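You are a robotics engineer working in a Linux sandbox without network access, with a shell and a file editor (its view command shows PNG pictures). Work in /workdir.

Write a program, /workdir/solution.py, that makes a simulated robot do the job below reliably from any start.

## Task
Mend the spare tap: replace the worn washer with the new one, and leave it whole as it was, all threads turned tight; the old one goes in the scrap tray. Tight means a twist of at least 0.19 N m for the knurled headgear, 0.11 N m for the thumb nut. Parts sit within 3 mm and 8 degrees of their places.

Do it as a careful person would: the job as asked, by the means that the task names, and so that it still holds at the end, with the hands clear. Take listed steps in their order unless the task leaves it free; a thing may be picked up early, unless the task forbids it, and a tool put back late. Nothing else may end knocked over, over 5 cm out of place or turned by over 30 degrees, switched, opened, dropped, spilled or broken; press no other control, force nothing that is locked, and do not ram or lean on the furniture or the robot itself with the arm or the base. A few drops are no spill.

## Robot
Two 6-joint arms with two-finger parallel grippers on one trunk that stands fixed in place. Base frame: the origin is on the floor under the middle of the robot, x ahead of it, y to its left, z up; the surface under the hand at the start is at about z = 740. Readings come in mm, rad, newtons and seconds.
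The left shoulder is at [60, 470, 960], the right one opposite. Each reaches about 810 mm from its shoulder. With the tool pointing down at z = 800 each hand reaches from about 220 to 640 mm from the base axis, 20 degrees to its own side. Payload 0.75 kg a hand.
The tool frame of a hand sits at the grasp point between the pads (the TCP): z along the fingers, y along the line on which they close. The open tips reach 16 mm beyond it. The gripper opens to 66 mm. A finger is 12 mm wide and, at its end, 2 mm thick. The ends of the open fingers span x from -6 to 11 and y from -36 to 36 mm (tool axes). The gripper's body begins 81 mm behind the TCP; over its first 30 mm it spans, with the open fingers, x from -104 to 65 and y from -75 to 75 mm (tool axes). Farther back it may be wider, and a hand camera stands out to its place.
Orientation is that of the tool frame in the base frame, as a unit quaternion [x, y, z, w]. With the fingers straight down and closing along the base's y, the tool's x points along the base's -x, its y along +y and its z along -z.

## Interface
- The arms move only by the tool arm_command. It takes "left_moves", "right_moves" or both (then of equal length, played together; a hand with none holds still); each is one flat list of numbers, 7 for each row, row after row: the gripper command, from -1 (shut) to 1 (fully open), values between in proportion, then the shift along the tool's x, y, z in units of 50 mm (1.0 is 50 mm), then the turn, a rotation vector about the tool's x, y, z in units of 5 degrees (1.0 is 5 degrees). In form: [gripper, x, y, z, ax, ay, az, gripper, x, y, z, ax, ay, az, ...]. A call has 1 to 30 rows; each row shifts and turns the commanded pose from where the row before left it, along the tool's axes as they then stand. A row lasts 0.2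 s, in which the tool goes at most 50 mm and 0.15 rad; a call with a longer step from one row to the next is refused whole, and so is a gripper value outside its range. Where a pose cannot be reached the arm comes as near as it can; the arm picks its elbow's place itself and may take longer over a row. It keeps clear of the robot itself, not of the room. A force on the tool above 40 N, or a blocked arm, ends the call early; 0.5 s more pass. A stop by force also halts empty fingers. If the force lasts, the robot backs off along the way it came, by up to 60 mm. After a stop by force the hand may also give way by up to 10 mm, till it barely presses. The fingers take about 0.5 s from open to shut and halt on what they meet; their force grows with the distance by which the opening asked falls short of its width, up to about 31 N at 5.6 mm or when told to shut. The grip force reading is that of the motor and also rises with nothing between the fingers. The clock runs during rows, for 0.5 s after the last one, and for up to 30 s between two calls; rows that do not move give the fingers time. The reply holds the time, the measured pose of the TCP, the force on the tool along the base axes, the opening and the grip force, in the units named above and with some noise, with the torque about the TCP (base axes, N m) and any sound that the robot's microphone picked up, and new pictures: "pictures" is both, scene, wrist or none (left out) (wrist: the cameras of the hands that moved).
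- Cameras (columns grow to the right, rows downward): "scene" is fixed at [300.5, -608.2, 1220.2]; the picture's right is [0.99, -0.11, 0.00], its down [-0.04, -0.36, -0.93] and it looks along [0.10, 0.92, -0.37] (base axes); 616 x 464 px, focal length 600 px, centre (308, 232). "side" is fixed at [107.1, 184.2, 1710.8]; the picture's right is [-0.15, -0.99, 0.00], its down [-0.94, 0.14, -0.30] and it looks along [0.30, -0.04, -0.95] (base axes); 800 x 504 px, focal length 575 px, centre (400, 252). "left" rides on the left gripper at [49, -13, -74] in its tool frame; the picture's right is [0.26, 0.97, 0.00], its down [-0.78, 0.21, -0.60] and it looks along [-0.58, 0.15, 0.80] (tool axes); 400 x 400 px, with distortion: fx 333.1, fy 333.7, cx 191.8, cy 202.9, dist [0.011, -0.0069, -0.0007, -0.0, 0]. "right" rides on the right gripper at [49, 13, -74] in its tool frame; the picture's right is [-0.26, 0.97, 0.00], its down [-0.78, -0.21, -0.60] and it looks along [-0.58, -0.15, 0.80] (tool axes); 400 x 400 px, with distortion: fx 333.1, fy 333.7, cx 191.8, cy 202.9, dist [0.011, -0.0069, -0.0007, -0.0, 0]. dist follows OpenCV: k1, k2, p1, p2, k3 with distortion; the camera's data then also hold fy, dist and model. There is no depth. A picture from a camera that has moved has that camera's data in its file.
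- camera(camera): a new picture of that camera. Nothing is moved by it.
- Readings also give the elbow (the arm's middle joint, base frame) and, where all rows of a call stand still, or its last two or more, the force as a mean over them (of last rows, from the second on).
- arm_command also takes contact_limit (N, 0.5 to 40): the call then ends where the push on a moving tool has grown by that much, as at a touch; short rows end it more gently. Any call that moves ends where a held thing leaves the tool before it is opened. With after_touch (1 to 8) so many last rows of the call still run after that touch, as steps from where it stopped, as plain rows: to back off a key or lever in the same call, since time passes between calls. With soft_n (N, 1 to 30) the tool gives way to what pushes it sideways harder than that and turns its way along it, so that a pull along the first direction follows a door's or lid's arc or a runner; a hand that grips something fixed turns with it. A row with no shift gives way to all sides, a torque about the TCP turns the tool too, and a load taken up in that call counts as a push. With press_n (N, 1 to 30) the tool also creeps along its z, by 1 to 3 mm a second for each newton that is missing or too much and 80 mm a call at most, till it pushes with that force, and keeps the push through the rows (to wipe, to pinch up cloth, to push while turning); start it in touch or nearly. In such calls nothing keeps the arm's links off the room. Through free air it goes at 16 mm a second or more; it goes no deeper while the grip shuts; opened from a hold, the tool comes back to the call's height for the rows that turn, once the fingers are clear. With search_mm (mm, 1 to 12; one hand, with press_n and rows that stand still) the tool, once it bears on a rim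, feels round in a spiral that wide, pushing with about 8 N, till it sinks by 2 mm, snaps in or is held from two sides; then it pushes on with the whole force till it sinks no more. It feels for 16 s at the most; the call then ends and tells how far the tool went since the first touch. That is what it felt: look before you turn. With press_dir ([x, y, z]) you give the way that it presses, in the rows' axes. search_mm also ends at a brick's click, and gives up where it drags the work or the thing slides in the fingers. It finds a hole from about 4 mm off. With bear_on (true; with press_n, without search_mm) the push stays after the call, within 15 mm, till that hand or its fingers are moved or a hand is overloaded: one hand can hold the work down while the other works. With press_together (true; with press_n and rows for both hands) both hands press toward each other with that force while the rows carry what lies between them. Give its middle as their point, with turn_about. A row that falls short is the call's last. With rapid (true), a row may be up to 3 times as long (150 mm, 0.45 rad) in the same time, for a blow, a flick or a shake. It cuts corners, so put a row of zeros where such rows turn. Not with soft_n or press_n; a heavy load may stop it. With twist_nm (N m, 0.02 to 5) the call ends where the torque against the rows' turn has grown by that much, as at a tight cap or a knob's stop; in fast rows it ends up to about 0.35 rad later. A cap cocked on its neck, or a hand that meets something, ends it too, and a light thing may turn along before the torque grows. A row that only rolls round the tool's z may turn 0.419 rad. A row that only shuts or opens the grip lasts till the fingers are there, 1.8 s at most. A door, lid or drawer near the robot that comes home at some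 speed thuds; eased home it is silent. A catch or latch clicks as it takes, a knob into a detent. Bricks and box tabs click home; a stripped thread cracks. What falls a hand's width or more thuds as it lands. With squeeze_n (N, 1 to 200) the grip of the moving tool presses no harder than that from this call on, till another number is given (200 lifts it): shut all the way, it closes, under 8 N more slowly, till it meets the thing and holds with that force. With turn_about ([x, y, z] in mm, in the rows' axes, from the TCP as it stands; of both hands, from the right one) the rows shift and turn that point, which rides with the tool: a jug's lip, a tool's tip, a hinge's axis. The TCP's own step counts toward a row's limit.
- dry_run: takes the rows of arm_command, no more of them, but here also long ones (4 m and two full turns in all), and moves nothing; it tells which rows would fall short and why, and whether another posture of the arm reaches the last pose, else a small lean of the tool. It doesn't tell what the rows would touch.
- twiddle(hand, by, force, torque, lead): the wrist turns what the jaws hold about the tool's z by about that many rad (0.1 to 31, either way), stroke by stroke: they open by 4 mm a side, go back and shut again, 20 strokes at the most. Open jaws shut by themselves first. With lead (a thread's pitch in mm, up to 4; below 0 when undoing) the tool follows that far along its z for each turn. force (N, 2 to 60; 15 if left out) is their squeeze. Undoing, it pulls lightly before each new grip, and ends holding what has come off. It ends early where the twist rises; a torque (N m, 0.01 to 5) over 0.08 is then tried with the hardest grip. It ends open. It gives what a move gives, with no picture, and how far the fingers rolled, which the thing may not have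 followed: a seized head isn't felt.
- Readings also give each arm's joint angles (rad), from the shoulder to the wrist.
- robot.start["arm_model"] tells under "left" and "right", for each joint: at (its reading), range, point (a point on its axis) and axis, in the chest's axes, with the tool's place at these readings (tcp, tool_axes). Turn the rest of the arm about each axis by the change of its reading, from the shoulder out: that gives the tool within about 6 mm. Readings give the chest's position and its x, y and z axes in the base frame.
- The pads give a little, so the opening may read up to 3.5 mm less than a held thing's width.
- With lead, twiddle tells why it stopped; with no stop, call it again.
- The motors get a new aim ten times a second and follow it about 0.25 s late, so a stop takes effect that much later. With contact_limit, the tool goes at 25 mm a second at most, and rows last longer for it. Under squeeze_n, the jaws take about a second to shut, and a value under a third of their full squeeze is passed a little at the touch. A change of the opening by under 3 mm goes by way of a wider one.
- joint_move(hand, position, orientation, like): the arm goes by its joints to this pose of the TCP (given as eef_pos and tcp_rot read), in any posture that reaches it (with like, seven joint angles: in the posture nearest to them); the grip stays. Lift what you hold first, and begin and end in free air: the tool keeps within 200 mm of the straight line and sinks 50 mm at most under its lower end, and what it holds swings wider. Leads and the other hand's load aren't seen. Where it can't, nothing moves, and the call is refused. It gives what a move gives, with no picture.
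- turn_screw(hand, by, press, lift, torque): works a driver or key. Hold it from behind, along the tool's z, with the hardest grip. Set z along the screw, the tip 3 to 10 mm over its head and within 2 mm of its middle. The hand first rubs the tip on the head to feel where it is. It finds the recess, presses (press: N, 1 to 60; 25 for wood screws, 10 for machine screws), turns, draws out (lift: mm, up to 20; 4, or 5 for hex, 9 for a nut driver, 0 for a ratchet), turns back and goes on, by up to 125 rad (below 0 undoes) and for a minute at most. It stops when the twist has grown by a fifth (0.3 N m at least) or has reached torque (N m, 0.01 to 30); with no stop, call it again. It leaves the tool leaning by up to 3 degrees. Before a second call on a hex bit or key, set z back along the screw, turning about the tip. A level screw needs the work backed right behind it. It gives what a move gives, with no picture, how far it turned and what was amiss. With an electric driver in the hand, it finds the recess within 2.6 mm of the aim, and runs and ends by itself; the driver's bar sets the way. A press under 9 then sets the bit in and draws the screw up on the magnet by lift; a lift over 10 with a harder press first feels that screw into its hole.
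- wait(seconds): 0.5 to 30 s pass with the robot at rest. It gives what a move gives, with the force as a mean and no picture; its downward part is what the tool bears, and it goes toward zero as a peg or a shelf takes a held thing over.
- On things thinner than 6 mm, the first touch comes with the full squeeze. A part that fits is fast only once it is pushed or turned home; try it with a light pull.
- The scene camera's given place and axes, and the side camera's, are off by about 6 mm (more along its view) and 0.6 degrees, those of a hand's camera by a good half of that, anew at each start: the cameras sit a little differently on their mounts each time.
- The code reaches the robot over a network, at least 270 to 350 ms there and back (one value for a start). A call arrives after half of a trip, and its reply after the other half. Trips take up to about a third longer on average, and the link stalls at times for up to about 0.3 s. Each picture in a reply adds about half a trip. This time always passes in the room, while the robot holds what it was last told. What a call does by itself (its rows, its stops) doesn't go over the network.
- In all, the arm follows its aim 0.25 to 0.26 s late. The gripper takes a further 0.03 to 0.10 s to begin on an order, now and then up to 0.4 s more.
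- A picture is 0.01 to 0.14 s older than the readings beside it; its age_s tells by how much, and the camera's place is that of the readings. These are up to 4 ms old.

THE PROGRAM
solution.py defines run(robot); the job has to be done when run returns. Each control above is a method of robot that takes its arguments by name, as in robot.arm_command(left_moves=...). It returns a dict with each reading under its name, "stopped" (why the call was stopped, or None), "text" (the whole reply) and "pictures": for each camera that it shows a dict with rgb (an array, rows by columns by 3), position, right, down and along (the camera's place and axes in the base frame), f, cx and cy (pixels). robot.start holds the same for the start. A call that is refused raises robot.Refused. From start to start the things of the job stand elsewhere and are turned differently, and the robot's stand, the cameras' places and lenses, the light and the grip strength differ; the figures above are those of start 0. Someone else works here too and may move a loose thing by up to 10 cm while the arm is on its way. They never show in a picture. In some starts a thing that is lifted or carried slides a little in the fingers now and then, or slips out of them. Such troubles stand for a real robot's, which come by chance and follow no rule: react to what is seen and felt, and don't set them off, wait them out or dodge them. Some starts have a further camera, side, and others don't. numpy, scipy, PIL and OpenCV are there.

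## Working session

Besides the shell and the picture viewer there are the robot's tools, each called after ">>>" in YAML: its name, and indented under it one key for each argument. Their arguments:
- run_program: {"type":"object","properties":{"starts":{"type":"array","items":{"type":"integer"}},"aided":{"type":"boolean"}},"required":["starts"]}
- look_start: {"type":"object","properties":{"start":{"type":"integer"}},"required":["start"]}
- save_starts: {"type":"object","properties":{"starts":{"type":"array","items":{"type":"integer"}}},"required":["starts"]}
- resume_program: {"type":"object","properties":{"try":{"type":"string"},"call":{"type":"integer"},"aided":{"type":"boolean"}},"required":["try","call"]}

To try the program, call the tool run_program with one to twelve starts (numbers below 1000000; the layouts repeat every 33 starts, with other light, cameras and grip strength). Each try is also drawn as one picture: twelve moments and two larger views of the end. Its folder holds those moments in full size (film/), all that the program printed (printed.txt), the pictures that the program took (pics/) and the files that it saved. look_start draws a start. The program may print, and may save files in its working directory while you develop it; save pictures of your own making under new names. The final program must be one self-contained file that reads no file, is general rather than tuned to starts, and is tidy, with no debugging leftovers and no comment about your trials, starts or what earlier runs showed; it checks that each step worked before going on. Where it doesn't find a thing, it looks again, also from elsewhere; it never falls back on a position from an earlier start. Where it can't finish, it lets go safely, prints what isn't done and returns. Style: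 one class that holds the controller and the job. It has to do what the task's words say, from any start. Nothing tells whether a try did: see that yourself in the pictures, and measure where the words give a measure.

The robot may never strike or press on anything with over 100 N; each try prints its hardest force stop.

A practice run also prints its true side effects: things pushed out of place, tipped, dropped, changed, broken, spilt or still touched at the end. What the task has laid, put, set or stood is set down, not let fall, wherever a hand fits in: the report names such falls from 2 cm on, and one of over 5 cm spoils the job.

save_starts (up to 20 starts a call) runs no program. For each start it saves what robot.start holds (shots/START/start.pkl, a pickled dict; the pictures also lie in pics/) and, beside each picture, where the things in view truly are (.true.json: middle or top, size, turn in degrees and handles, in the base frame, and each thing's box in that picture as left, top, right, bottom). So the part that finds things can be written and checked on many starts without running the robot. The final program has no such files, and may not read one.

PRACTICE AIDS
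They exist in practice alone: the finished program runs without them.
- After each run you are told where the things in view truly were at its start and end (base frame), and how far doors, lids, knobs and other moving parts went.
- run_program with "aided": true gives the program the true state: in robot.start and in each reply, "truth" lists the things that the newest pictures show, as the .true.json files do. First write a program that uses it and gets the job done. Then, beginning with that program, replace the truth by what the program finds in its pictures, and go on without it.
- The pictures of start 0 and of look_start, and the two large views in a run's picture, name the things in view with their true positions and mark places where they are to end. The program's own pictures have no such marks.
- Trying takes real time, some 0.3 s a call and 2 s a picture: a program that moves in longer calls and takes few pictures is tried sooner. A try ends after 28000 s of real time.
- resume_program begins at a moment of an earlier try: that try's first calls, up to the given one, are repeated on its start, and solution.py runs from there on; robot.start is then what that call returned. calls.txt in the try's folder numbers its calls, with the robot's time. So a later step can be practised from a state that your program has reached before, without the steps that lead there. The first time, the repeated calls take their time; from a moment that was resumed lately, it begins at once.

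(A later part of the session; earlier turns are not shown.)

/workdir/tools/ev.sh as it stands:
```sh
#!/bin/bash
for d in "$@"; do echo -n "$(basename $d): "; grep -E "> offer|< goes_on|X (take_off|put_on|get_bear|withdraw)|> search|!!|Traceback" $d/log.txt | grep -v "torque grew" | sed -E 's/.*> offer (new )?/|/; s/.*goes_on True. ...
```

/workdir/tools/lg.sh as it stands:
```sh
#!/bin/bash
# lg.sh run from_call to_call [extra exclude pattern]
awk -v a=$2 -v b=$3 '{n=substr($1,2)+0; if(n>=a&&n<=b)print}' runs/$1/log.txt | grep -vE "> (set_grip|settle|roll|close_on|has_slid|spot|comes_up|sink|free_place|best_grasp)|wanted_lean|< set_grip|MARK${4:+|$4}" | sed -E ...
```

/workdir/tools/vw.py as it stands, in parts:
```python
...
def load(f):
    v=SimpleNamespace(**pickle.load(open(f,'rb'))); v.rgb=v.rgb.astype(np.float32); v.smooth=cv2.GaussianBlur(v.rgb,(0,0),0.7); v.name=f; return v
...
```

```bash
cd /workdir && for r in runs/044*; do echo $r; awk '/> goes_on/{g=1} g&&/trim|move/{l3=l2;l2=l1;l1=$0} /< sink|X sink/{if(g){n++; if(n==2){print l3;print l2;print l1;print}}; g=0}' $r/log.txt | sed -E 's/ +/ /g' | cut -c1-170; done
```

```text
runs/044_start31
[308 694s] · trim [ 0.34 0.17 -2.93] [-0.73 -0.57 -0.06] <[ 0.04 0.56 100.07] y86 l[-0.53 0.11]> j5 2.45 F[-1.6 0.3 1. ] Mz -0.02 w 37.4
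[309 696s] · trim [ 0.34 0.17 -2.93] [-0.73 -0.57 -0.06] <[ 0.04 0.56 100.07] y86 l[-0.53 0.11]> j5 2.45 F[-1.5 1.3 -1.3] Mz 0.0 w 37.4
[310 698s] · trim [ 0.44 0.17 -2.93] [-0.73 -0.57 -0.06] <[ -0.06 0.56 100.07] y86 l[-0.53 0.11]> j5 2.45 F[-2.1 1.9 -0.7] Mz -0.02 w 37.4
[310 698s] < sink 6.43 
runs/044_start40
[279 617s] · trim [ 0.91 -0.8 -4.94] [-1.84 -1. 0.1 ] <[-0.27 -0.29 97.87] y42 l[-1.06 2.09]> j5 1.65 F[-6.1 6.9 4.9] Mz 0.01 w 37.4
[280 619s] · trim [ 0.81 -0.65 -4.92] [-1.73 -0.96 -0. ] <[-0.19 -0.4 97.85] y42 l[-1.02 1.98]> j5 1.65 F[-2.8 2.6 6.3] Mz -0.03 w 37.4
[281 621s] · trim [ 0.97 -0.79 -4.93] [-1.8 -1.11 -0.01] <[-0.29 -0.28 97.86] y42 l[-1.17 2.05]> j5 1.65 F[-5.6 7.8 3.9] Mz 0.02 w 37.1
[281 621s] < sink 4.93 
runs/044_start46
[310 696s] · trim [ 0.15 -0.53 -4.81] [-1.89 -1.83 -0.01] <[ 0.67 -0.12 97.99] y53 l[-1.95 1.11]> j5 1.71 F[-3. 2.7 3.6] Mz 0.02 w 37.2
[311 697s] · trim [ 0.29 -0.6 -4.83] [-1.83 -1.93 0.25] <[ 0.57 -0.04 98.01] y53 l[-2.05 1.05]> j5 1.71 F[-1.8 2.1 1.2] Mz 0.03 w 37.2
[312 699s] · trim [ 0.19 -0.6 -4.83] [-1.84 -1.94 -0.16] <[ 0.67 -0.04 98.01] y53 l[-2.06 1.06]> j5 1.71 F[ 2.3 -2.6 2.9] Mz 0.02 w 37.2
[312 699s] < sink 4.83 
runs/044_start55
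[279 643s] · trim [ 0.98 -0.57 -4.49] [-1.21 -1.45 0.04] <[ 0.02 0.29 96.7 ] y55 l[-1.67 0.36]> j5 1.74 F[-4.6 5. 2.1] Mz -0.03 w 37.0
[280 645s] · trim [ 0.98 -0.57 -4.39] [-1.21 -1.45 0.04] <[ 0.02 0.29 96.6 ] y55 l[-1.67 0.36]> j5 1.74 F[-7.1 6.4 4.5] Mz 0.01 w 37.0
[281 647s] · trim [ 1.04 -0.58 -4.41] [-1.26 -1.6 -0.31] <[ 0.01 0.29 96.62] y55 l[-1.82 0.41]> j5 1.75 F[-3. 3.8 6.7] Mz -0.05 w 37.0
[281 647s] < sink 4.41 
runs/044_start62
[297 663s] · trim [ 0.13 -0.71 1.89] [-1.39 -0.62 -0.06] <[ 1.65 0.87 108.79] y48 l[-1.51 1.59]> j5 1.76 F[-2.9 3.7 -3.5] Mz -0.07 w 37.2
[298 665s] · trim [-0.37 -0.32 1.2 ] [-1.39 -0.62 0.04] <[ 2.15 0.48 105.98] y48 l[-1.5 1.59]> j5 1.76 F[-1.1 1.2 -2.7] Mz 0.0 w 37.2
[299 667s] · trim [-0.51 0.96 1.2 ] [-1.18 -0.53 -0.07] <[ 2.25 -0.72 102.48] y48 l[-1.41 1.38]> j5 1.76 F[ 4. -5.3 -3.9] Mz -0.06 w 37.2
[300 669s] X sink the arm was stopped on its way
runs/044_start63
[309 669s] · trim [ 1.23 -0.12 -5.7 ] [-1.21 -1.28 0.08] <[ 0.52 0.55 101.21] y56 l[-1.37 1.48]> j5 1.76 F[-10.9 10.9 -0.5] Mz 0.01 w 37.1
[310 671s] · trim [ 1.23 -0.12 -5.6 ] [-1.21 -1.28 0.08] <[ 0.52 0.55 101.11] y56 l[-1.37 1.48]> j5 1.76 F[-3.7 4. 2.9] Mz 0.02 w 37.1
[311 673s] · trim [ 1.23 -0.12 -5.6 ] [-1.21 -1.28 0.08] <[ 0.52 0.55 101.11] y56 l[-1.37 1.48]> j5 1.76 F[-2.9 2.1 2.9] Mz -0.06 w 37.1
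[311 673s] < sink 5.60 
runs/044_start65
[297 658s] · trim [ 0.43 -0.66 -5.33] [-1.1 -1.12 0.09] <[ 0.38 0.79 98.62] y58 l[-0.98 1.39]> j5 1.87 F[-2.3 2.7 5. ] Mz 0.03 w 37.0
[298 660s] · trim [ 0.43 -0.65 -5.33] [-1.1 -1.12 -0.07] <[ 0.38 0.79 98.62] y58 l[-0.98 1.39]> j5 1.87 F[-4.2 5. 3.1] Mz 0.03 w 37.0
[299 662s] · trim [ 0.43 -0.65 -5.33] [-1.1 -1.12 -0.07] <[ 0.38 0.79 98.62] y58 l[-0.98 1.39]> j5 1.87 F[-5.8 6.3 5.3] Mz 0.06 w 37.0
[299 662s] < sink 5.33 
runs/044_start75
[305 649s] · trim [ 0.26 -0.43 -5.57] [-0.91 -1.28 -0.06] <[ 1.17 0.4 98.27] y37 l[-1.13 0.39]> j5 1.39 F[-5.7 5.1 3.4] Mz -0.08 w 37.2
[306 650s] · trim [ 0.16 -0.43 -5.57] [-0.91 -1.28 -0.06] <[ 1.27 0.4 98.27] y37 l[-1.13 0.39]> j5 1.39 F[-5.9 6.1 5.3] Mz -0.04 w 37.2
[307 652s] · trim [ 0.16 -0.43 -5.47] [-0.91 -1.28 -0.06] <[ 1.27 0.4 98.17] y37 l[-1.13 0.39]> j5 1.39 F[-4. 2.6 6.1] Mz -0.01 w 37.2
[307 652s] < sink 5.47 
runs/044_start77
[295 643s] · trim [ 0.24 -0.36 -0.32] [-0.72 -0.36 0.08] <[ -0.16 0.24 107.68] y39 l[-0.03 0.35]> j5 1.61 F[ 0.3 -1.5 -2.3] Mz -0.05 w 37.4
[296 645s] · trim [-0.28 0.44 -1.21] [-0.53 -0.18 0.1 ] <[ 0.28 -0.49 105.07] y39 l[0.14 0.16]> j5 1.61 F[ 1.8 -3.3 -2. ] Mz -0.02 w 37.4
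[297 647s] · trim [-0.36 1.14 -0.18] [-0.49 -0.3 0.13] <[ 0.41 -1.17 100.54] y39 l[0.02 0.12]> j5 1.61 F[ 2.1 -3.2 -2.6] Mz 0.02 w 37.4
[298 648s] X sink the arm was stopped on its way
runs/044_start84
[312 704s] · trim [ 0.27 -0.24 -5.08] [-0.99 -0.59 0.03] <[ 0.26 0.5 98.88] y74 l[-0.8 0.9]> j5 2.31 F[-4.4 5.8 3.8] Mz -0.01 w 37.0
[313 706s] · trim [ 0.27 -0.24 -4.98] [-0.99 -0.59 0.03] <[ 0.26 0.5 98.78] y74 l[-0.8 0.9]> j5 2.31 F[-4.9 4.5 4.3] Mz -0.02 w 37.0
[314 708s] · trim [ 0.27 -0.24 -5.08] [-0.99 -0.59 0.03] <[ 0.26 0.5 98.88] y74 l[-0.8 0.9]> j5 2.31 F[-5.8 7.2 3.3] Mz -0.02 w 37.0
[314 708s] < sink 5.08 
runs/044_start88
[255 563s] · trim [ 0.01 -0.17 -2.87] [ 0.59 -0.57 -0.21] <[ 0.89 0.2 116.32] y-45 l[ 13.21 -14.72]> j5 -0.02 F[-0.1 -0.8 4.2] Mz 0.01 w 10.4
[256 565s] · trim [ 0.01 -0.38 -2.77] [ 0.55 -0.54 0.15] <[ 0.87 0.38 116.22] y-45 l[ 13.15 -14.77]> j5 -0.03 F[ 1.2 -0.2 4.6] Mz -0.1 w 10.4
[257 567s] · trim [ 0.24 -0.28 -2.67] [ 0.67 -0.71 -0.14] <[ 0.75 0.37 116.13] y-45 l[ 13.06 -14.81]> j5 -0.02 F[-1.5 1. 2.6] Mz 0.01 w 10.4
[257 567s] < sink 23.67 
runs/044_start93
[291 637s] · trim [-0.65 -0.38 -4.78] [-0.9 -0.53 0.13] <[ 0.71 0.05 97.75] y55 l[-0.54 0.53]> j5 1.85 F[ 0.5 -0.4 5.7] Mz 0.01 w 37.0
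[292 639s] · trim [-0.65 -0.38 -4.78] [-0.9 -0.53 0.13] <[ 0.71 0.05 97.75] y55 l[-0.54 0.53]> j5 1.85 F[-1.6 0.3 4.9] Mz 0.03 w 37.0
[293 640s] · trim [-0.63 -0.42 -4.77] [-1.01 -0.58 0.12] <[ 0.72 0.05 97.74] y55 l[-0.59 0.63]> j5 1.85 F[-1.2 0.5 5.7] Mz 0.0 w 37.0
[293 640s] < sink 4.77 
```

```bash
cd /workdir && tools/lg.sh 044_start31 168 215 | cut -c1-200; cat runs/044_start31/printed.txt
```

```text
168 move [0.01 -0.14 1.01] <[-0.43 0.33 96.99] y156> j-2.59 F[-0.4 -0.2 -1.3] Mz 0.05 w 51.9
169 < close_on in_hand [0.55 -0.1 22.08] tilt [-0.05 0.05] part <[0. -0. 75.] y156 l[0. -0.]> w 37.2 
170 < roll True <[0.56 0.52 98.17] y95> j2.63 F[-0.1 0.1 2.2] Mz -0.13 w 37.2
170 > regrip headgear 76 -2.62
172 < roll True <[0.89 -0.46 98.34] y155> j-2.61 F[0.2 -1.2 -0.8] Mz 0.09 w 52.4
173 trim [-1.36 0.81 -0.44] <[0.88 -0.56 98.44] y155> j-2.61 F[2.2 -2.2 -1.1] Mz -0.05 w 52.4
174 trim [0.18 -0.81 -0.73] <[-0.57 0.98 98.73] y155> j-2.62 F[-1. 1.6 -1.1] Mz -0.01 w 52.4
175 < close_on in_hand [0.97 0.12 22.93] tilt [-0.4 0.06] part <[0. 0. 76.] y155 l[-0. 0.]> w 37.2 
176 trim [1.15 -1.12 3.36] <[-1.73 1.54 103.08] y155> j-2.62 F[-1.3 2.6 -2.4] Mz 0.01 w 37.2
176 < comes_up True 
176 > draw_out
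177 move [-0.21 0.74 2.85] <[-0.46 -0.29 113.66] y155> j-2.62 F[4.4 -5.7 -3.8] Mz 0.01 w 37.2
178 move [-0.24 0.43 2.15] <[-0.41 0.03 127.79] y155> j-2.62 F[1.7 -3. -1.5] Mz -0.08 w 37.2
178 > set_aside
178 > stand_on_bench
178 < free_place <[-24.8 -114.16 22.94] y-79 l[0.14 -0.38]> 
178 > look_past <[-24.8 -114.16 22.94] y-79 l[0.14 -0.38]>
179 X look_past the headgear slipped in the fingers
179 X stand_on_bench the headgear slipped in the fingers
179 X set_aside the headgear slipped in the fingers
179 X take_off the headgear slipped in the fingers
180 look 24 headgear [0. 0.] z76.0 y41.0 t0
180 > recover headgear
180 > back_off
180 > look_at_load
181 look 25 headgear [0. 0.] z76.0 y41.0 t0
181 < look_at_load view25 in_hand [1.26 0.08 63.93]
182 !! arm_command {'stopped': 'stopped in row 7 (left hand): the held thing left the tool; the commanded pose is now the measured one', 'stopped in r
182 X back_off the headgear slipped in the fingers
182 X recover the headgear slipped in the fingers
182 > recover headgear
182 > back_off
184 move [0.72 -0.92 0.08] <[-1.96 0.91 184.19] y155> j-2.61 F[-2.38 3.19 -0.78] Mz 0.05 w 49.8
184 > inspect headgear
185 move [-0.42 -0.65 2.7] <[-0.89 12.48 171.29] y-83> j-0.50 F[1.6 -1.3 -1.2] Mz 0.0 w 49.8
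186 look 26 headgear [0. 0.] z76.0 y66.0 t0
186 > recentre view26
186 < recentre tap [324.85 93.51]
186 < inspect {pose=<[-0.52 0.13 76.39] y-0 l[-0. 0.]> score=0.50 rise=6.39} 
186 > take_off headgear
186 > take_from_tap headgear
186 > inspect headgear
187 move [1.66 -1.74 1.36] <[-2.93 13.59 172.64] y-84> j-0.51 F[-2.2 3.8 -1.7] Mz -0.09 w 49.8
188 look 27 headgear [0. 0.] z76.0 y66.0 t0
188 > recentre view27
188 < recentre tap [324.72 93.37]
188 < inspect {pose=<[-0.55 0.1 76.39] y-0 l[-0. 0.]> score=0.50 rise=6.39} 
188 > unscrew headgear 6.39
188 > reach_for headgear 76.39 -3.58
190 move [0.29 -0.01 -0.14] <[-0.75 0.2 174.14] y155> j-2.61 F[0.1 0.7 0.1] Mz -0.06 w 51.9
191 move [-0.71 0.15 -1.91] <[0.25 0.06 125.3] y155> j-2.61 F[-0.8 0.6 0.1] Mz 0.03 w 51.9
192 move [-0.56 -1.12 -1.05] <[0.08 1.33 99.44] y155> j-2.60 F[1.2 -1.3 -1.3] Mz -0.05 w 51.9
193 trim [0.36 -0.16 1.51] <[-0.8 0.4 96.88] y155> j-2.61 F[1. -1.3 -1.2] Mz 0.03 w 51.9
194 trim [-0.78 1.11 -1.24] <[0.3 -0.8 99.63] y155> j-2.61 F[1.4 -1.9 0.1] Mz 0.05 w 51.9
195 trim [-0.07 -1.1 1.18] <[-0.34 1.28 97.21] y155> j-2.61 F[0.3 -1.3 -0.1] Mz -0.02 w 51.9
196 trim [0.55 -0.81 -0.42] <[-0.96 0.98 98.81] y155> j-2.61 F[-1.3 2.1 -0.7] Mz 0.01 w 51.9
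196 > regrip headgear 76 -2.62
198 < roll True <[-0.87 0.78 99.32] y155> j-2.61 F[-2.6 3.5 -1.] Mz 0.06 w 51.9
199 < close_on in_hand [1.23 0.09 23.31] tilt [-0.29 0.03] part <[0. 0. 76.] y155 l[-0. -0.]> w 37.4 
200 trim [-0.19 -0.01 2.41] <[-0.81 0.65 104.41] y155> j-2.62 F[2.5 -3.4 -2.9] Mz -0.01 w 37.4
200 < comes_up True 
200 > draw_out
201 move [-0.18 -0.03 0.72] <[-0.77 0.58 116.65] y155> j-2.62 F[-0.8 0.8 -1.8] Mz 0.01 w 37.4
202 move [-0.79 1.02 2.97] <[-0.19 -0.46 127.34] y155> j-2.62 F[4. -4.3 -2.] Mz -0.02 w 37.4
202 > set_aside
202 > stand_on_bench
202 < free_place <[-24.61 -114.48 23.32] y-79 l[0.09 -0.28]> 
202 > look_past <[-24.61 -114.48 23.32] y-79 l[0.09 -0.28]>
203 move [0.06 0.38 2.32] <[-0.16 -0.93 140.] y155> j-2.62 F[2.8 -3.5 -1.3] Mz 0.02 w 37.4
204 move [0.09 -0.26 0.72] <[15.57 -59.86 169.28] y-79> j-0.37 F[-1.4 1.9 -1.5] Mz -0.02 w 37.4
204 > look_at_load
205 look 28 headgear [14.4 -58.4] z146.0 y-168.0 t0
205 < look_at_load view28 in_hand [1.23 0.09 23.31]
205 < look_past view28 
205 > stand [300. -20. 740.] -1.38
206 move [0.7 0.53 0.6] <[-25.36 -115.12 141.71] y-79> j-0.25 F[0.8 -0.4 -1.3] Mz 0.01 w 37.4
207 move [-1.05 0.41 0.54] <[-23.57 -114.98 57.77] y-79> j-0.25 F[0. -0.9 -2.5] Mz -0.01 w 37.4
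207 > let_down [300. -20. 740.] -1.38
208 move [-0.27 -1.02 -0.54] <[-24.34 -113.53 32.85] y-79> j-0.25 F[0.3 -0.9 -1.5] Mz 0.0 w 37.4
209 trim [0.52 -1.79 0.9] <[-25.02 -112.85 27.41] y-79> j-0.25 F[-3.2 6. -1.5] Mz 0.05 w 37.4
210 trim [0.49 -0.49 2.11] <[-24.98 -114.05 22.7] y-79> j-0.26 F[1.7 -0.6 -2.2] Mz -0.08 w 37.4
210 < sink 1.39 
212 move [-0.38 -0.35 2.98] <[-24.49 -113.68 49.79] y-79> j-0.26 F[1.7 -5.2 -2.2] Mz 0.04 w 52.4
212 > take_off worn washer
212 > take_from_tap worn washer
212 > inspect worn washer
213 move [0.77 -0.05 2.74] <[-25.24 -113.66 122.26] y-79> j-0.26 F[1.9 -4. -1.3] Mz 0.03 w 52.4
214 move [0.87 0.48 -1.58] <[-2.24 11.49 126.58] y-83> j-0.50 F[0. -0.6 -0.6] Mz 0.11 w 52.4
215 look 29 worn washer [1. 1.] z58.0 y-90.0 t0
215 > recentre view29
215 < recentre tap [324.95 93.51]
215 < inspect {pose=<[0. 0. 58.] y-0 l[0. 0.]> score=1.00 rise=0} 
215 > reach_for worn washer 58 -0.96
Setback: the headgear slipped in the fingers.
Setback: the headgear slipped in the fingers.
The tap is mended.
calls 530 looks 64 clock 1167.5
```

```bash
cd /workdir && ls runs/044_start40/film runs/044_start40/pics | head -40; grep -n "look .* worn washer" runs/044_start40/log.txt | cut -c1-150; grep -n "tray" runs/044_start40/log.txt | cut -c1-200
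```

```text
runs/044_start40/film:
00_0s.png
01_40s.png
02_78s.png
03_119s.png
04_181s.png
05_255s.png
06_396s.png
07_546s.png
08_719s.png
09_844s.png
10_987s.png
11_1096s.png

runs/044_start40/pics:
000_left.json
000_left.png
000_right.json
000_right.png
000_scene.json
000_scene.png
000_side.json
000_side.png
004_left.json
004_left.png
007_left.json
007_left.png
009_left.json
009_left.png
012_left.json
012_left.png
014_left.json
014_left.png
017_left.json
017_left.png
020_left.json
020_left.png
022_left.json
022_left.png
025_left.json
475:[190 443s]          · look 25 worn washer [0. 0.] z58.0 y-90.0 t0
504:[204 470s]              · look 26 worn washer [-26.4 120.9] z132.0 y-68.0 t0 | tray [ 54.5 165.2] z0.0 y-88.0 t0
57:[33 78s]      > spot view2 tray
59:[33 78s]      > spot view3 tray
61:[33 78s]      > spot view4 tray
63:[33 78s]      > spot view5 tray
65:[33 78s]      > spot view6 tray
499:[201 465s]        > stand_on tray 4
504:[204 470s]              · look 26 worn washer [-26.4 120.9] z132.0 y-68.0 t0 | tray [ 54.5 165.2] z0.0 y-88.0 t0
507:[204 470s]          > stayed tray view26
508:[204 470s]            > spot view26 tray
527:[216 494s]        · look 27 tray [ 54.5 165.2] z0.0 y-88.0 t0
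```

View /workdir/runs/044_start40/film.png

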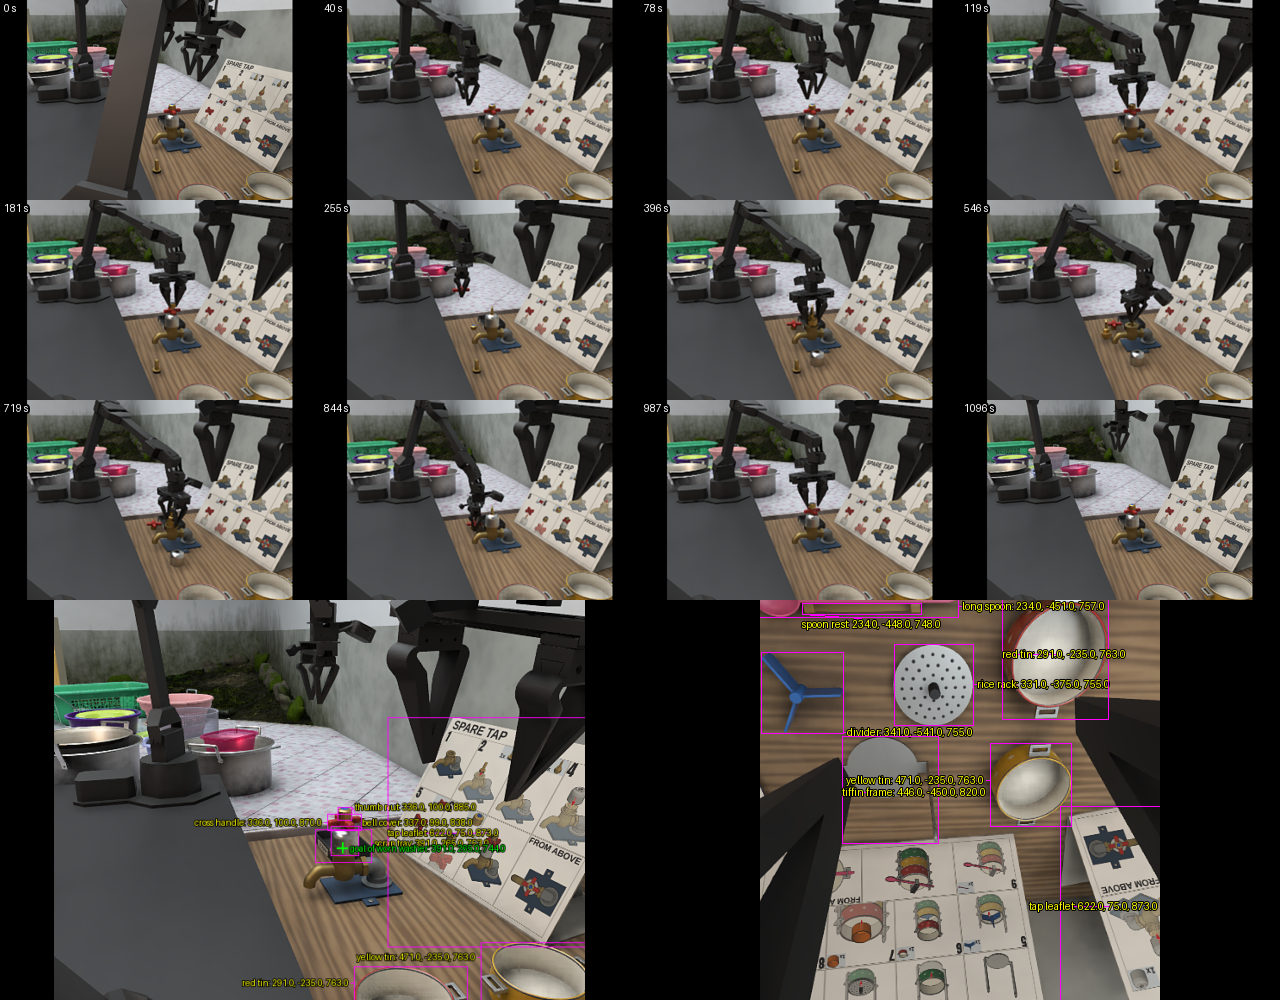

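```bash
cd /workdir && cat tmp/show.py; cat tools/vw.py; python3 tmp/show.py 4 0.8 044_start40:27 040_start33:27,28 044_start62:27
```

```text
import sys; sys.path.insert(0,'/workdir/tools')
from vw import *
ims=[]
cols=int(sys.argv[1]); k=float(sys.argv[2])
for a in sys.argv[3:]:
    run,ks=a.split(':')
    for n in ks.split(','):
        v=view(run,int(n)); im=cv2.resize(v.rgb,None,fx=k,fy=k,interpolation=cv2.INTER_CUBIC).clip(0,255).astype(np.uint8)
        cv2.putText(im,f'{run[-7:]} {n}',(3,14),0,0.5,(255,255,255),1); ims.append(im)
tile(ims,cols)
import sys,pickle,glob; sys.path[:0]=['/workdir/dev','/workdir/tools']
import numpy as np, cv2
from types import SimpleNamespace
np.set_printoptions(precision=2,suppress=True,linewidth=200)
def load(f):
    v=SimpleNamespace(**pickle.load(open(f,'rb'))); v.rgb=v.rgb.astype(np.float32); v.smooth=cv2.GaussianBlur(v.rgb,(0,0),0.7); v.name=f; return v
def tr(v,name):
    for t in getattr(v,'tr',None) or []:
        if t['name']==name: return t
def tile(ims,cols,f='/workdir/tmp/a.png'):
    h=max(i.shape[0] for i in ims); w=max(i.shape[1] for i in ims); M=np.zeros((h*((len(ims)+cols-1)//cols),w*cols,3),np.uint8)
    for k,i in enumerate(ims): M[k//cols*h:k//cols*h+i.shape[0],k%cols*w:k%cols*w+i.shape[1]]=np.clip(i,0,255)
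    cv2.imwrite(f,M[...,::-1])
def prep(f):
    import see
    v=load(glob.glob(f)[0] if '*' in f else f); v.maps=see.colour_maps(v.smooth)
    v.cam=np.linalg.inv(v.tool)@v.pose; v.blocked=see.finger_depths(v,v.cam,v.width); return v
def overlay(v,shape,pose,fit=None,k=1,im=None):
    import see
    im=cv2.resize(v.rgb,None,fx=k,fy=k,interpolation=cv2.INTER_CUBIC).clip(0,255).astype(np.uint8) if im is None else im
    if shape is not None:
      cam=np.linalg.inv(pose)@v.pose
      for h in see.draw(v,cam,shape)[1].values():
        cv2.polylines(im,[np.rint(((see.project(v,h,cam)+.5)*k-.5)*16).astype(np.int32)],True,(0,255,255),1,cv2.LINE_AA,4)
    if fit is not None:
        for p in fit.edges[:,3:5]: cv2.circle(im,tuple(np.rint((p+.5)*k-.5).astype(int)),1,(255,0,255),-1)
    return im
import functools
def _raw(run,k):
    v=SimpleNamespace(**pickle.load(open(f'/workdir/runs/{run}/v{k:03d}.pkl','rb'))); v.raw=(v.raw if hasattr(v,'raw') else v.smooth).astype(np.float32); return v
@functools.lru_cache(None)
def _wood(run):
    import see
    try: return see.wood_colour([_raw(run,k) for k in range(2,7)])
    except FileNotFoundError: return None
def view(run,k,see=None):
    if see is None: import see
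    v=_raw(run,k); v.rgb=v.raw
    if hasattr(see,'balanced'):
        w=_wood(run); v.smooth=see.balanced(v.raw,v.wood if w is None else w); v.maps=see.colour_maps(v)
    else: v.smooth=v.raw; v.maps=see.colour_maps(v.raw)
    v.blocked=see.finger_depths(v,v.camera,v.width); v.name=f'{run}/{k}'; return v
```

View /workdir/tmp/a.png

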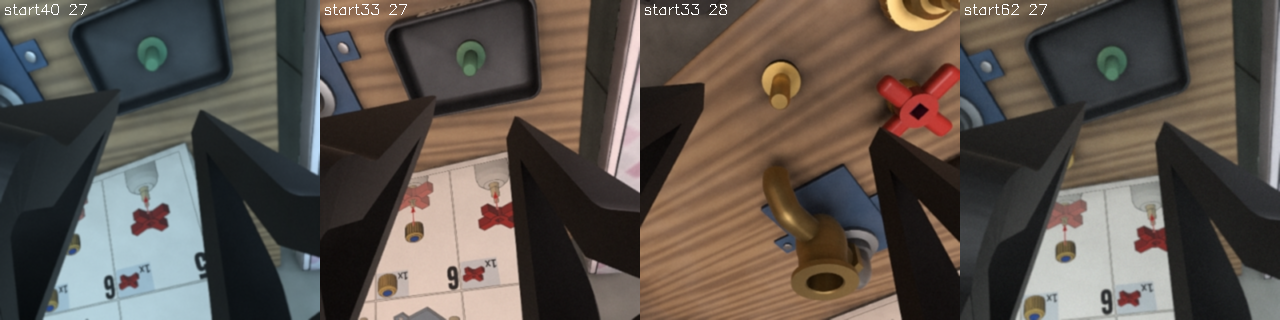

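```bash
cd /workdir && cat > tmp/yaws.py <<'E'
import sys,glob,pickle,re,numpy as np
for r in sorted(sum([glob.glob(a) for a in sys.argv[1:]],[])):
    vs=sorted(glob.glob(r+'/v*.pkl'))
    seq={'cross handle':[],'knurled headgear':[]}
    for f in vs:
        d=pickle.load(open(f,'rb'))
        for t in d['tr'] or []:
            if t['name'] in seq: seq[t['name']].append((int(f[-7:-4]),t['yaw'],t['foot_top_z'][0]-740,t['tilt']))
    h=seq['cross handle']; g=seq['knurled headgear']
    w=lambda a:(a+45)%90-45
    hov=[x for x in g if 105<x[2]<128 and x[0]>30]
    fin=[x for x in g if x[2]<72 and x[0]>30]
    print(r[5:],'handle',h[0][1],'->',h[-1][1],'d',round(w(h[-1][1]-h[0][1])),'z',h[-1][2],'| hg first',g[0][1],'hover',hov[-1][1] if hov else None,'d',round(w(hov[-1][1]-h[0][1])) if hov else None,'final',fin[-1][1] if fin else None, 'final-hover',round(w(fin[-1][1]-hov[-1][1])) if fin and hov else None, 'handle-hg',round(w(h[-1][1]-fin[-1][1])) if fin else None)
E
python3 tmp/yaws.py 'runs/044*' 'runs/040*' 'runs/039*'
```

```text
039_start10 handle -90.0 -> 30.0 d 30 z 16.0 | hg first -90.0 hover None d None final 48.0 final-hover None handle-hg -18
039_start2 handle -90.0 -> -85.0 d 5 z 124.0 | hg first -90.0 hover -91.0 d -1 final -86.0 final-hover 5 handle-hg 1
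039_start27 handle -90.0 -> 178.0 d -2 z 124.0 | hg first -90.0 hover -91.0 d -1 final -92.0 final-hover -1 handle-hg 0
039_start28 handle -90.0 -> 40.0 d 40 z 16.0 | hg first -90.0 hover None d None final -119.0 final-hover None handle-hg -21
039_start29 handle -90.0 -> -88.0 d 2 z 124.0 | hg first -90.0 hover -87.0 d 3 final -88.0 final-hover -1 handle-hg 0
039_start3 handle -90.0 -> -92.0 d -2 z 124.0 | hg first -90.0 hover -90.0 d 0 final -90.0 final-hover 0 handle-hg -2
039_start30 handle -90.0 -> -104.0 d -14 z 124.0 | hg first -90.0 hover -89.0 d 1 final -106.0 final-hover -17 handle-hg 2
039_start31 handle -90.0 -> -85.0 d 5 z 124.0 | hg first -90.0 hover -83.0 d 7 final -84.0 final-hover -1 handle-hg -1
039_start32 handle -90.0 -> -15.0 d -15 z 124.0 | hg first -90.0 hover 89.0 d -1 final 74.0 final-hover -15 handle-hg 1
039_start4 handle -90.0 -> -164.0 d 16 z 124.0 | hg first -90.0 hover -84.0 d 6 final -75.0 final-hover 9 handle-hg 1
039_start8 handle -90.0 -> -82.0 d 8 z 124.0 | hg first -90.0 hover 92.0 d 2 final 98.0 final-hover 6 handle-hg 0
039_start9 handle -90.0 -> -91.0 d -1 z 124.0 | hg first -90.0 hover -88.0 d 2 final -90.0 final-hover -2 handle-hg -1
040_start10 handle -90.0 -> -81.0 d 9 z 124.0 | hg first -90.0 hover -90.0 d 0 final -82.0 final-hover 8 handle-hg 1
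040_start27 handle -90.0 -> -82.0 d 8 z 124.0 | hg first -90.0 hover -88.0 d 2 final -81.0 final-hover 7 handle-hg -1
040_start28 handle -90.0 -> -91.0 d -1 z 124.0 | hg first -90.0 hover -96.0 d -6 final -92.0 final-hover 4 handle-hg 1
040_start31 handle -90.0 -> -99.0 d -9 z 124.0 | hg first -90.0 hover -87.0 d 3 final -98.0 final-hover -11 handle-hg -1
040_start33 handle -90.0 -> -170.0 d 10 z 124.0 | hg first -90.0 hover -85.0 d 5 final -79.0 final-hover 6 handle-hg -1
040_start34 handle -90.0 -> -86.0 d 4 z 124.0 | hg first -90.0 hover -92.0 d -2 final -85.0 final-hover 7 handle-hg -1
040_start35 handle -90.0 -> -85.0 d 5 z 124.0 | hg first -90.0 hover -88.0 d 2 final -85.0 final-hover 3 handle-hg 0
040_start36 handle -90.0 -> -70.0 d 20 z 124.0 | hg first -90.0 hover 103.0 d 13 final 107.0 final-hover 4 handle-hg 3
040_start37 handle -90.0 -> -103.0 d -13 z 124.0 | hg first -90.0 hover 1.0 d 1 final -14.0 final-hover -15 handle-hg 1
040_start38 handle -90.0 -> 26.0 d 26 z 0.0 | hg first -90.0 hover None d None final 103.0 final-hover None handle-hg 13
040_start39 handle -90.0 -> -98.0 d -8 z 124.0 | hg first -90.0 hover -86.0 d 4 final -98.0 final-hover -12 handle-hg 0Traceback (most recent call last):
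  File "/workdir/tmp/yaws.py", line 13, in <module>
    print(r[5:],'handle',h[0][1],'->',h[-1][1],'d',round(w(h[-1][1]-h[0][1])),'z',h[-1][2],'| hg first',g[0][1],'hover',hov[-1][1] if hov else None,'d',round(w(hov[-1][1]-h[0][1])) if hov else None,'final',fin[-1][1] if fin else None, 'final-hover',round(w(fin[-1][1]-hov[-1][1])) if fin and hov else None, 'handle-hg',round(w(h[-1][1]-fin[-1][1])) if fin else None)
                                                                                                        ~^^^
IndexError: list index out of range
```

```bash
cd /workdir && python3 tmp/yaws.py 'runs/044*'; tools/lg.sh 044_start40 276 335 | cut -c1-170
```

```text
044_start31 handle -90.0 -> -93.0 d -3 z 124.0 | hg first -90.0 hover -4.0 d -4 final -3.0 final-hover 1 handle-hg 0
044_start40 handle -90.0 -> -83.0 d 7 z 124.0 | hg first -90.0 hover -88.0 d 2 final -83.0 final-hover 5 handle-hg 0
044_start46 handle -90.0 -> -83.0 d 7 z 124.0 | hg first -90.0 hover -88.0 d 2 final -83.0 final-hover 5 handle-hg 0
044_start55 handle -90.0 -> -89.0 d 1 z 124.0 | hg first -90.0 hover -89.0 d 1 final -88.0 final-hover 1 handle-hg -1
044_start62 handle -90.0 -> -91.0 d -1 z 124.0 | hg first -90.0 hover 89.0 d -1 final 89.0 final-hover 0 handle-hg 0
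044_start63 handle -90.0 -> -179.0 d 1 z 124.0 | hg first -90.0 hover -87.0 d 3 final -88.0 final-hover -1 handle-hg -1
044_start65 handle -90.0 -> -83.0 d 7 z 124.0 | hg first -90.0 hover 4.0 d 4 final 8.0 final-hover 4 handle-hg -1
044_start75 handle -90.0 -> -176.0 d 4 z 124.0 | hg first -90.0 hover -90.0 d 0 final -88.0 final-hover 2 handle-hg 2
044_start77 handle -90.0 -> 178.0 d -2 z 124.0 | hg first -90.0 hover -90.0 d 0 final -92.0 final-hover -2 handle-hg 0
044_start84 handle -90.0 -> -95.0 d -5 z 124.0 | hg first -90.0 hover 174.0 d -6 final 175.0 final-hover 1 handle-hg 0
044_start88 handle -90.0 -> -2.0 d -2 z 124.0 | hg first -90.0 hover -88.0 d 2 final -90.0 final-hover -2 handle-hg -2
044_start93 handle -90.0 -> -12.0 d -12 z 124.0 | hg first -90.0 hover -90.0 d 0 final -101.0 final-hover -11 handle-hg -1
276 trim [1.75 -1.7 2.61] <[-1.09 0.7 100.83] y42> j1.65 F[-2.3 3.1 -2.8] Mz 0.03 w 37.1
277 trim [0.82 -0.76 -1.57] <[-0.22 -0.21 98.01] y42> j1.65 F[-2. 3.2 1.3] Mz 0.01 w 37.1
278 trim [0.82 -0.75 -4.92] <[-0.19 -0.3 97.85] y42> j1.65 F[-3. 4.2 6.8] Mz 0.0 w 37.4
279 trim [0.91 -0.8 -4.94] <[-0.27 -0.29 97.87] y42> j1.65 F[-6.1 6.9 4.9] Mz 0.01 w 37.4
280 trim [0.81 -0.65 -4.92] <[-0.19 -0.4 97.85] y42> j1.65 F[-2.8 2.6 6.3] Mz -0.03 w 37.4
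281 trim [0.97 -0.79 -4.93] <[-0.29 -0.28 97.86] y42> j1.65 F[-5.6 7.8 3.9] Mz 0.02 w 37.1
281 < sink 4.93 
282 < roll True <[-0.89 -0.07 95.69] y158> j-2.61 F[-4.5 5. 2.4] Mz 0.12 w 37.1
283 trim [0.25 -0.22 7.3] <[-1.09 0.13 95.9] y158> j-2.61 F[-0.2 -0.4 -11.7] Mz 0.01 w 37.1
284 trim [0.29 -0.17 9.22] <[-1.12 0.13 95.97] y158> j-2.61 F[2.4 -3.7 -12.2] Mz 0.05 w 37.1
285 trim [0.18 -0.07 11.12] <[-1.01 0.03 96.07] y158> j-2.61 F[6.3 -8.4 -12.6] Mz 0.03 w 37.1
286 < comes_up False 
286 < goes_on True 
286 > screw_home headgear 4.40
286 > regrip headgear 74.40 2.62
288 < roll True <[-0.62 -0.37 96.65] y97> j2.62 F[0.1 0.8 -0.4] Mz -0.07 w 51.9
289 move [0.11 0.76 1.22] <[-0.13 -0.26 96.78] y98> j2.61 F[0.5 -1.4 -0.9] Mz 0.05 w 51.9
290 < close_on in_hand [-0.47 -0.77 22.38] tilt [-0.02 0.22] part <[0. 0. 74.4] y98 l[-0. 0.]> w 37.4 
291 < roll True <[0.25 -0.07 95.48] y158> j-2.61 F[0.2 -1.1 -1.5] Mz 0.18 w 37.4
291 > regrip headgear 72.74 1.70
293 < roll True <[-0.81 1.05 96.24] y44> j1.68 F[-1.5 1.6 -1.9] Mz -0.07 w 52.2
294 trim [-0.38 0.54 0.31] <[0.7 -0.18 97.69] y44> j1.68 F[2.2 -3.5 -0.5] Mz 0.01 w 52.2
295 < close_on in_hand [0.63 -0.34 24.58] tilt [-0.11 0.07] part <[-0. -0. 72.74] y44 l[-0. 0.]> w 37.1 
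296 < roll True <[-1.09 -0.17 96.5] y-151> j-1.71 F[-0.4 -0.8 0.5] Mz 0.14 w 37.1
296 > regrip headgear 71.65 1.70
298 < roll True <[-0.58 0.34 96.93] y44> j1.69 F[0.1 -0.8 -1.3] Mz -0.11 w 52.2
299 < close_on in_hand [-0.19 -0.3 25.37] tilt [-0.13 0.05] part <[0. 0. 71.65] y44 l[-0. -0.]> w 36.8 
300 < roll True <[-0.61 0.03 96.1] y-150> j-1.70 F[-0.1 -2. 0.] Mz 0.15 w 36.8
300 > regrip headgear 70.57 1.70
302 < roll True <[-1.02 0.13 96.5] y44> j1.69 F[1.5 -1.2 -0.6] Mz -0.11 w 51.9
303 trim [0.63 -0.5 -0.22] <[-0.28 0.83 98.22] y44> j1.69 F[0. 0.4 -0.3] Mz -0.06 w 51.9
304 < close_on in_hand [0.47 -0.57 27.64] tilt [-0.07 -0.04] part <[0. 0. 70.57] y44 l[-0. -0.]> w 37.4 
305 !! arm_command {'stopped': 'stopped in row 22 (left hand): the torque grew by the amount asked; the commanded pose is now the measured one', 'stop
305 < roll False <[-0.79 -0.68 97.57] y-99> j-0.82 F[1.6 -0.4 0.5] Mz -0.4 w 37.4
305 > tighten headgear
307 < roll True <[-1.06 -0.27 97.62] y33> j1.50 F[1.3 -0.2 -0.8] Mz -0.1 w 52.5
308 < roll True <[-0.51 -1.39 97.74] y31> j1.46 F[1.7 -4.1 0.2] Mz 0.09 w 52.5
309 < roll True <[-1.18 -0.07 97.51] y29> j1.42 F[-0.7 -0.2 -1.] Mz 0.14 w 52.5
310 < roll True <[-0.9 -0.68 97.67] y26> j1.36 F[0.7 -0.7 0.4] Mz 0.04 w 52.5
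311 < roll True <[0.03 -0.59 97.69] y23> j1.31 F[0.2 -1.7 -0.2] Mz 0.16 w 52.5
311 > regrip headgear 70 1.26
313 < roll True <[-1.02 -0.88 97.55] y20> j1.26 F[0.3 -1.7 -0.3] Mz 0.06 w 52.5
314 trim [-0.02 0.66 0.31] <[0.43 -0.49 97.69] y21> j1.28 F[2.3 -3.6 0.9] Mz -0.08 w 52.5
315 < close_on in_hand [0.46 -0.42 27.52] tilt [-0.32 -0.02] part <[0. 0. 70.] y21 l[-0. 0.]> w 37.1 
316 < roll True <[0.21 0.41 97.5] y19> j1.24 F[0. -0.4 -0.1] Mz 0.46 w 37.1
317 < roll True <[0.11 0.41 97.5] y15> j1.18 F[-1. -0.2 0.1] Mz 0.5 w 37.1
317 < tighten True 
319 move [0.46 -0.17 2.23] <[-0.1 0.72 115.27] y15> j1.18 F[0.9 -1.7 -0.8] Mz -0.08 w 52.2
319 > inspect headgear
320 move [1.33 -1.64 2.05] <[-1.37 2.32 171.95] y16> j1.19 F[-3.4 4.4 -2.] Mz -0.02 w 52.2
321 move [1.86 0.5 0.7] <[-3.56 11.37 173.3] y-81> j-0.52 F[-0.1 -1.3 -0.5] Mz 0.09 w 52.2
322 look 39 headgear [0. 0.] z70.0 y-83.0 t0
322 > recentre view39
322 < recentre tap [333.92 105.2]
322 < inspect {pose=<[0.39 -0.1 69.59] y0 l[-0. -0.]> score=0.45 rise=-0.41} 
322 > put_on bell
322 > fetch bell
322 > approach bell
323 < best_grasp <[-21.75 -114.81 20.] y-77 l[0. 0.]> 
324 move [-0.83 -0.89 -1.34] <[-24.25 -99.36 175.34] y-77> j-0.28 F[-4.6 9.3 -1.2] Mz -0.06 w 66.1
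325 move [-0.25 -0.46 2.22] <[-24.82 -99.77 82.78] y-77> j-0.28 F[-1. 1.3 -0.9] Mz -0.08 w 66.1
326 look 40 bell [-21.6 -114.1] z0.0 y-127.0 t0
326 > stayed bell view40
326 < spot {pose=<[-21.26 -114.91 -0.] y-39 l[0. -0.]> score=0.93} 
326 < stayed True 
326 < approach <[-332.34 -106.43 -720.] y-38 l[0. 0.]> 
328 move [-1.78 1.21 0.49] <[-19.08 -118.05 61.61] y-77> j-0.27 F[2. -4.3 -0.8] Mz 0.01 w 66.1
329 trim [-0.52 0.47 0.49] <[-20.28 -117.34 61.61] y-77> j-0.27 F[-0.9 -1.2 -0.4] Mz 0.06 w 66.1
330 move [-0.08 -0.53 0.54] <[-20.7 -116.39 19.46] y-77> j-0.28 F[0.1 0.2 -0.1] Mz -0.02 w 66.1
331 look 41 bell [-21.6 -114.1] z0.0 y-127.0 t0
332 trim [0.09 0.02 -0.92] <[-21.31 -116.98 20.92] y-77> j-0.28 F[-4. 8.2 1.4] Mz 0.02 w 66.1
333 < close_on in_hand [1.88 0.14 21.02] tilt [0.22 -0.33] part <[-21.74 -114.97 -0.] y-39 l[0. -0.]> w 47.3 
334 look 42 bell [-21.6 -114.1] z0.0 y-127.0 t0
335 move [0.33 -1.02 6.32] <[-21.59 -115.99 39.67] y-77> j-0.27 F[1.9 -4.9 -2.5] Mz 0.06 w 47.3
335 > look_at_load
```

```bash
cd /workdir && tools/ev.sh runs/03[0-9]* runs/040* runs/044* | grep -E "slip|slid" | cut -c1-330; grep -n "slipped" runs/040_start38/log.txt | head -3
```

```text
031_start13: !!@113 arm_command {'stopped': 'stopped in row 9 (left hand): the  X@113(the handle slipped from the fingers) search@116(handle) |washer T |headgear T |bell T |handle T |nut T calls 523 looks 61 clock 1104.8
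031_start14: !!@115 arm_command {'stopped': 'stopped in row 11 (left hand): the X@115(the handle slipped from the fingers) search@118(handle) !!@132 arm_command {'stopped': 'stopped in row 10 (left hand): the X@132(the handle slipped from the fingers) search@135(handle) !!@149 arm_command {'stopped': 'stopped in row 6 (left hand
031_start7: |washer T |headgear T |bell f T search@399(handle) |handle T |nut T !!@513 arm_command {'stopped': 'stopped in row 11 (left hand): the X@513(the nut slipped from the fingers) X@517(the nut is not seen on the tap) X@518(the nut is not seen on the tap) X@522(the nut is not seen on the tap) X@523(the nut is not seen on 
032_start14: !!@114 arm_command {'stopped': 'stopped in row 12 (left hand): the X@114(the handle slipped from the fingers) search@117(handle) !!@140 arm_command {'stopped': 'stopped in row 12 (left hand): the X@140(the handle slipped from the fingers) search@143(handle) !!@167 arm_command {'stopped': 'stopped in row 6 (left hand
039_start27: |washer T |headgear T X@320(the headgear slipped from the fingers) !!@322 arm_command {'stopped': 'stopped in row 4 (left hand): the  |headgear T |bell T |handle T |nut T calls 614 looks 63 clock 1357.6
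039_start28: search@216(tray) X@222(the tray is not where it was seen) search@226(tray) search@234(tray) search@238(tray) X@240(the tray is not where it was seen) search@244(tray) search@248(tray) search@252(tray) search@256(tray) search@260(tray) X@262(the tray is not where it was seen) search@266(tray) search@274(tray) X@278(t
039_start4: !!@229 arm_command {'stopped': 'stopped in row 6 (left hand): the  X@229(the new washer slipped from the fingers) search@236(new washer) |washer T |headgear T |bell T |handle T |nut T calls 528 looks 61 clock 1131.1
040_start31: |washer T |headgear T |bell X@376(the bell sits badly in the fingers) |bell X@435(the bell sits badly in the fingers) |bell X@493(the bell sits badly in the fingers) X@552(the bell slipped in the fingers) |bell X@600(the bell sits badly in the fingers) |bell T |handle T |nut T calls 796 looks 122 clock 1672.6
040_start38: !!@218 arm_command {'stopped': 'stopped in row 9 (left hand): the  X@218(the worn washer slipped in the fingers) search@224(worn washer) X@254(the worn washer is nowhere to be seen) search@259(worn washer) X@289(the worn washer is nowhere to be seen) search@294(worn washer) X@324(the worn washer is nowhere to be see
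040_start39: |washer T |headgear T |bell T |handle T X@432(the nut slipped in the fingers) |nut T calls 522 looks 64 clock 1138.8
044_start31: X@179(the headgear slipped in the fingers) !!@182 arm_command {'stopped': 'stopped in row 7 (left hand): the  |washer T |headgear T |bell T |handle T |nut T calls 530 looks 64 clock 1167.5
517:[218 513s]          X look_past the worn washer slipped in the fingers
518:[218 513s]        X stand_on the worn washer slipped in the fingers
519:[218 513s]      X scrap the worn washer slipped in the fingers
```

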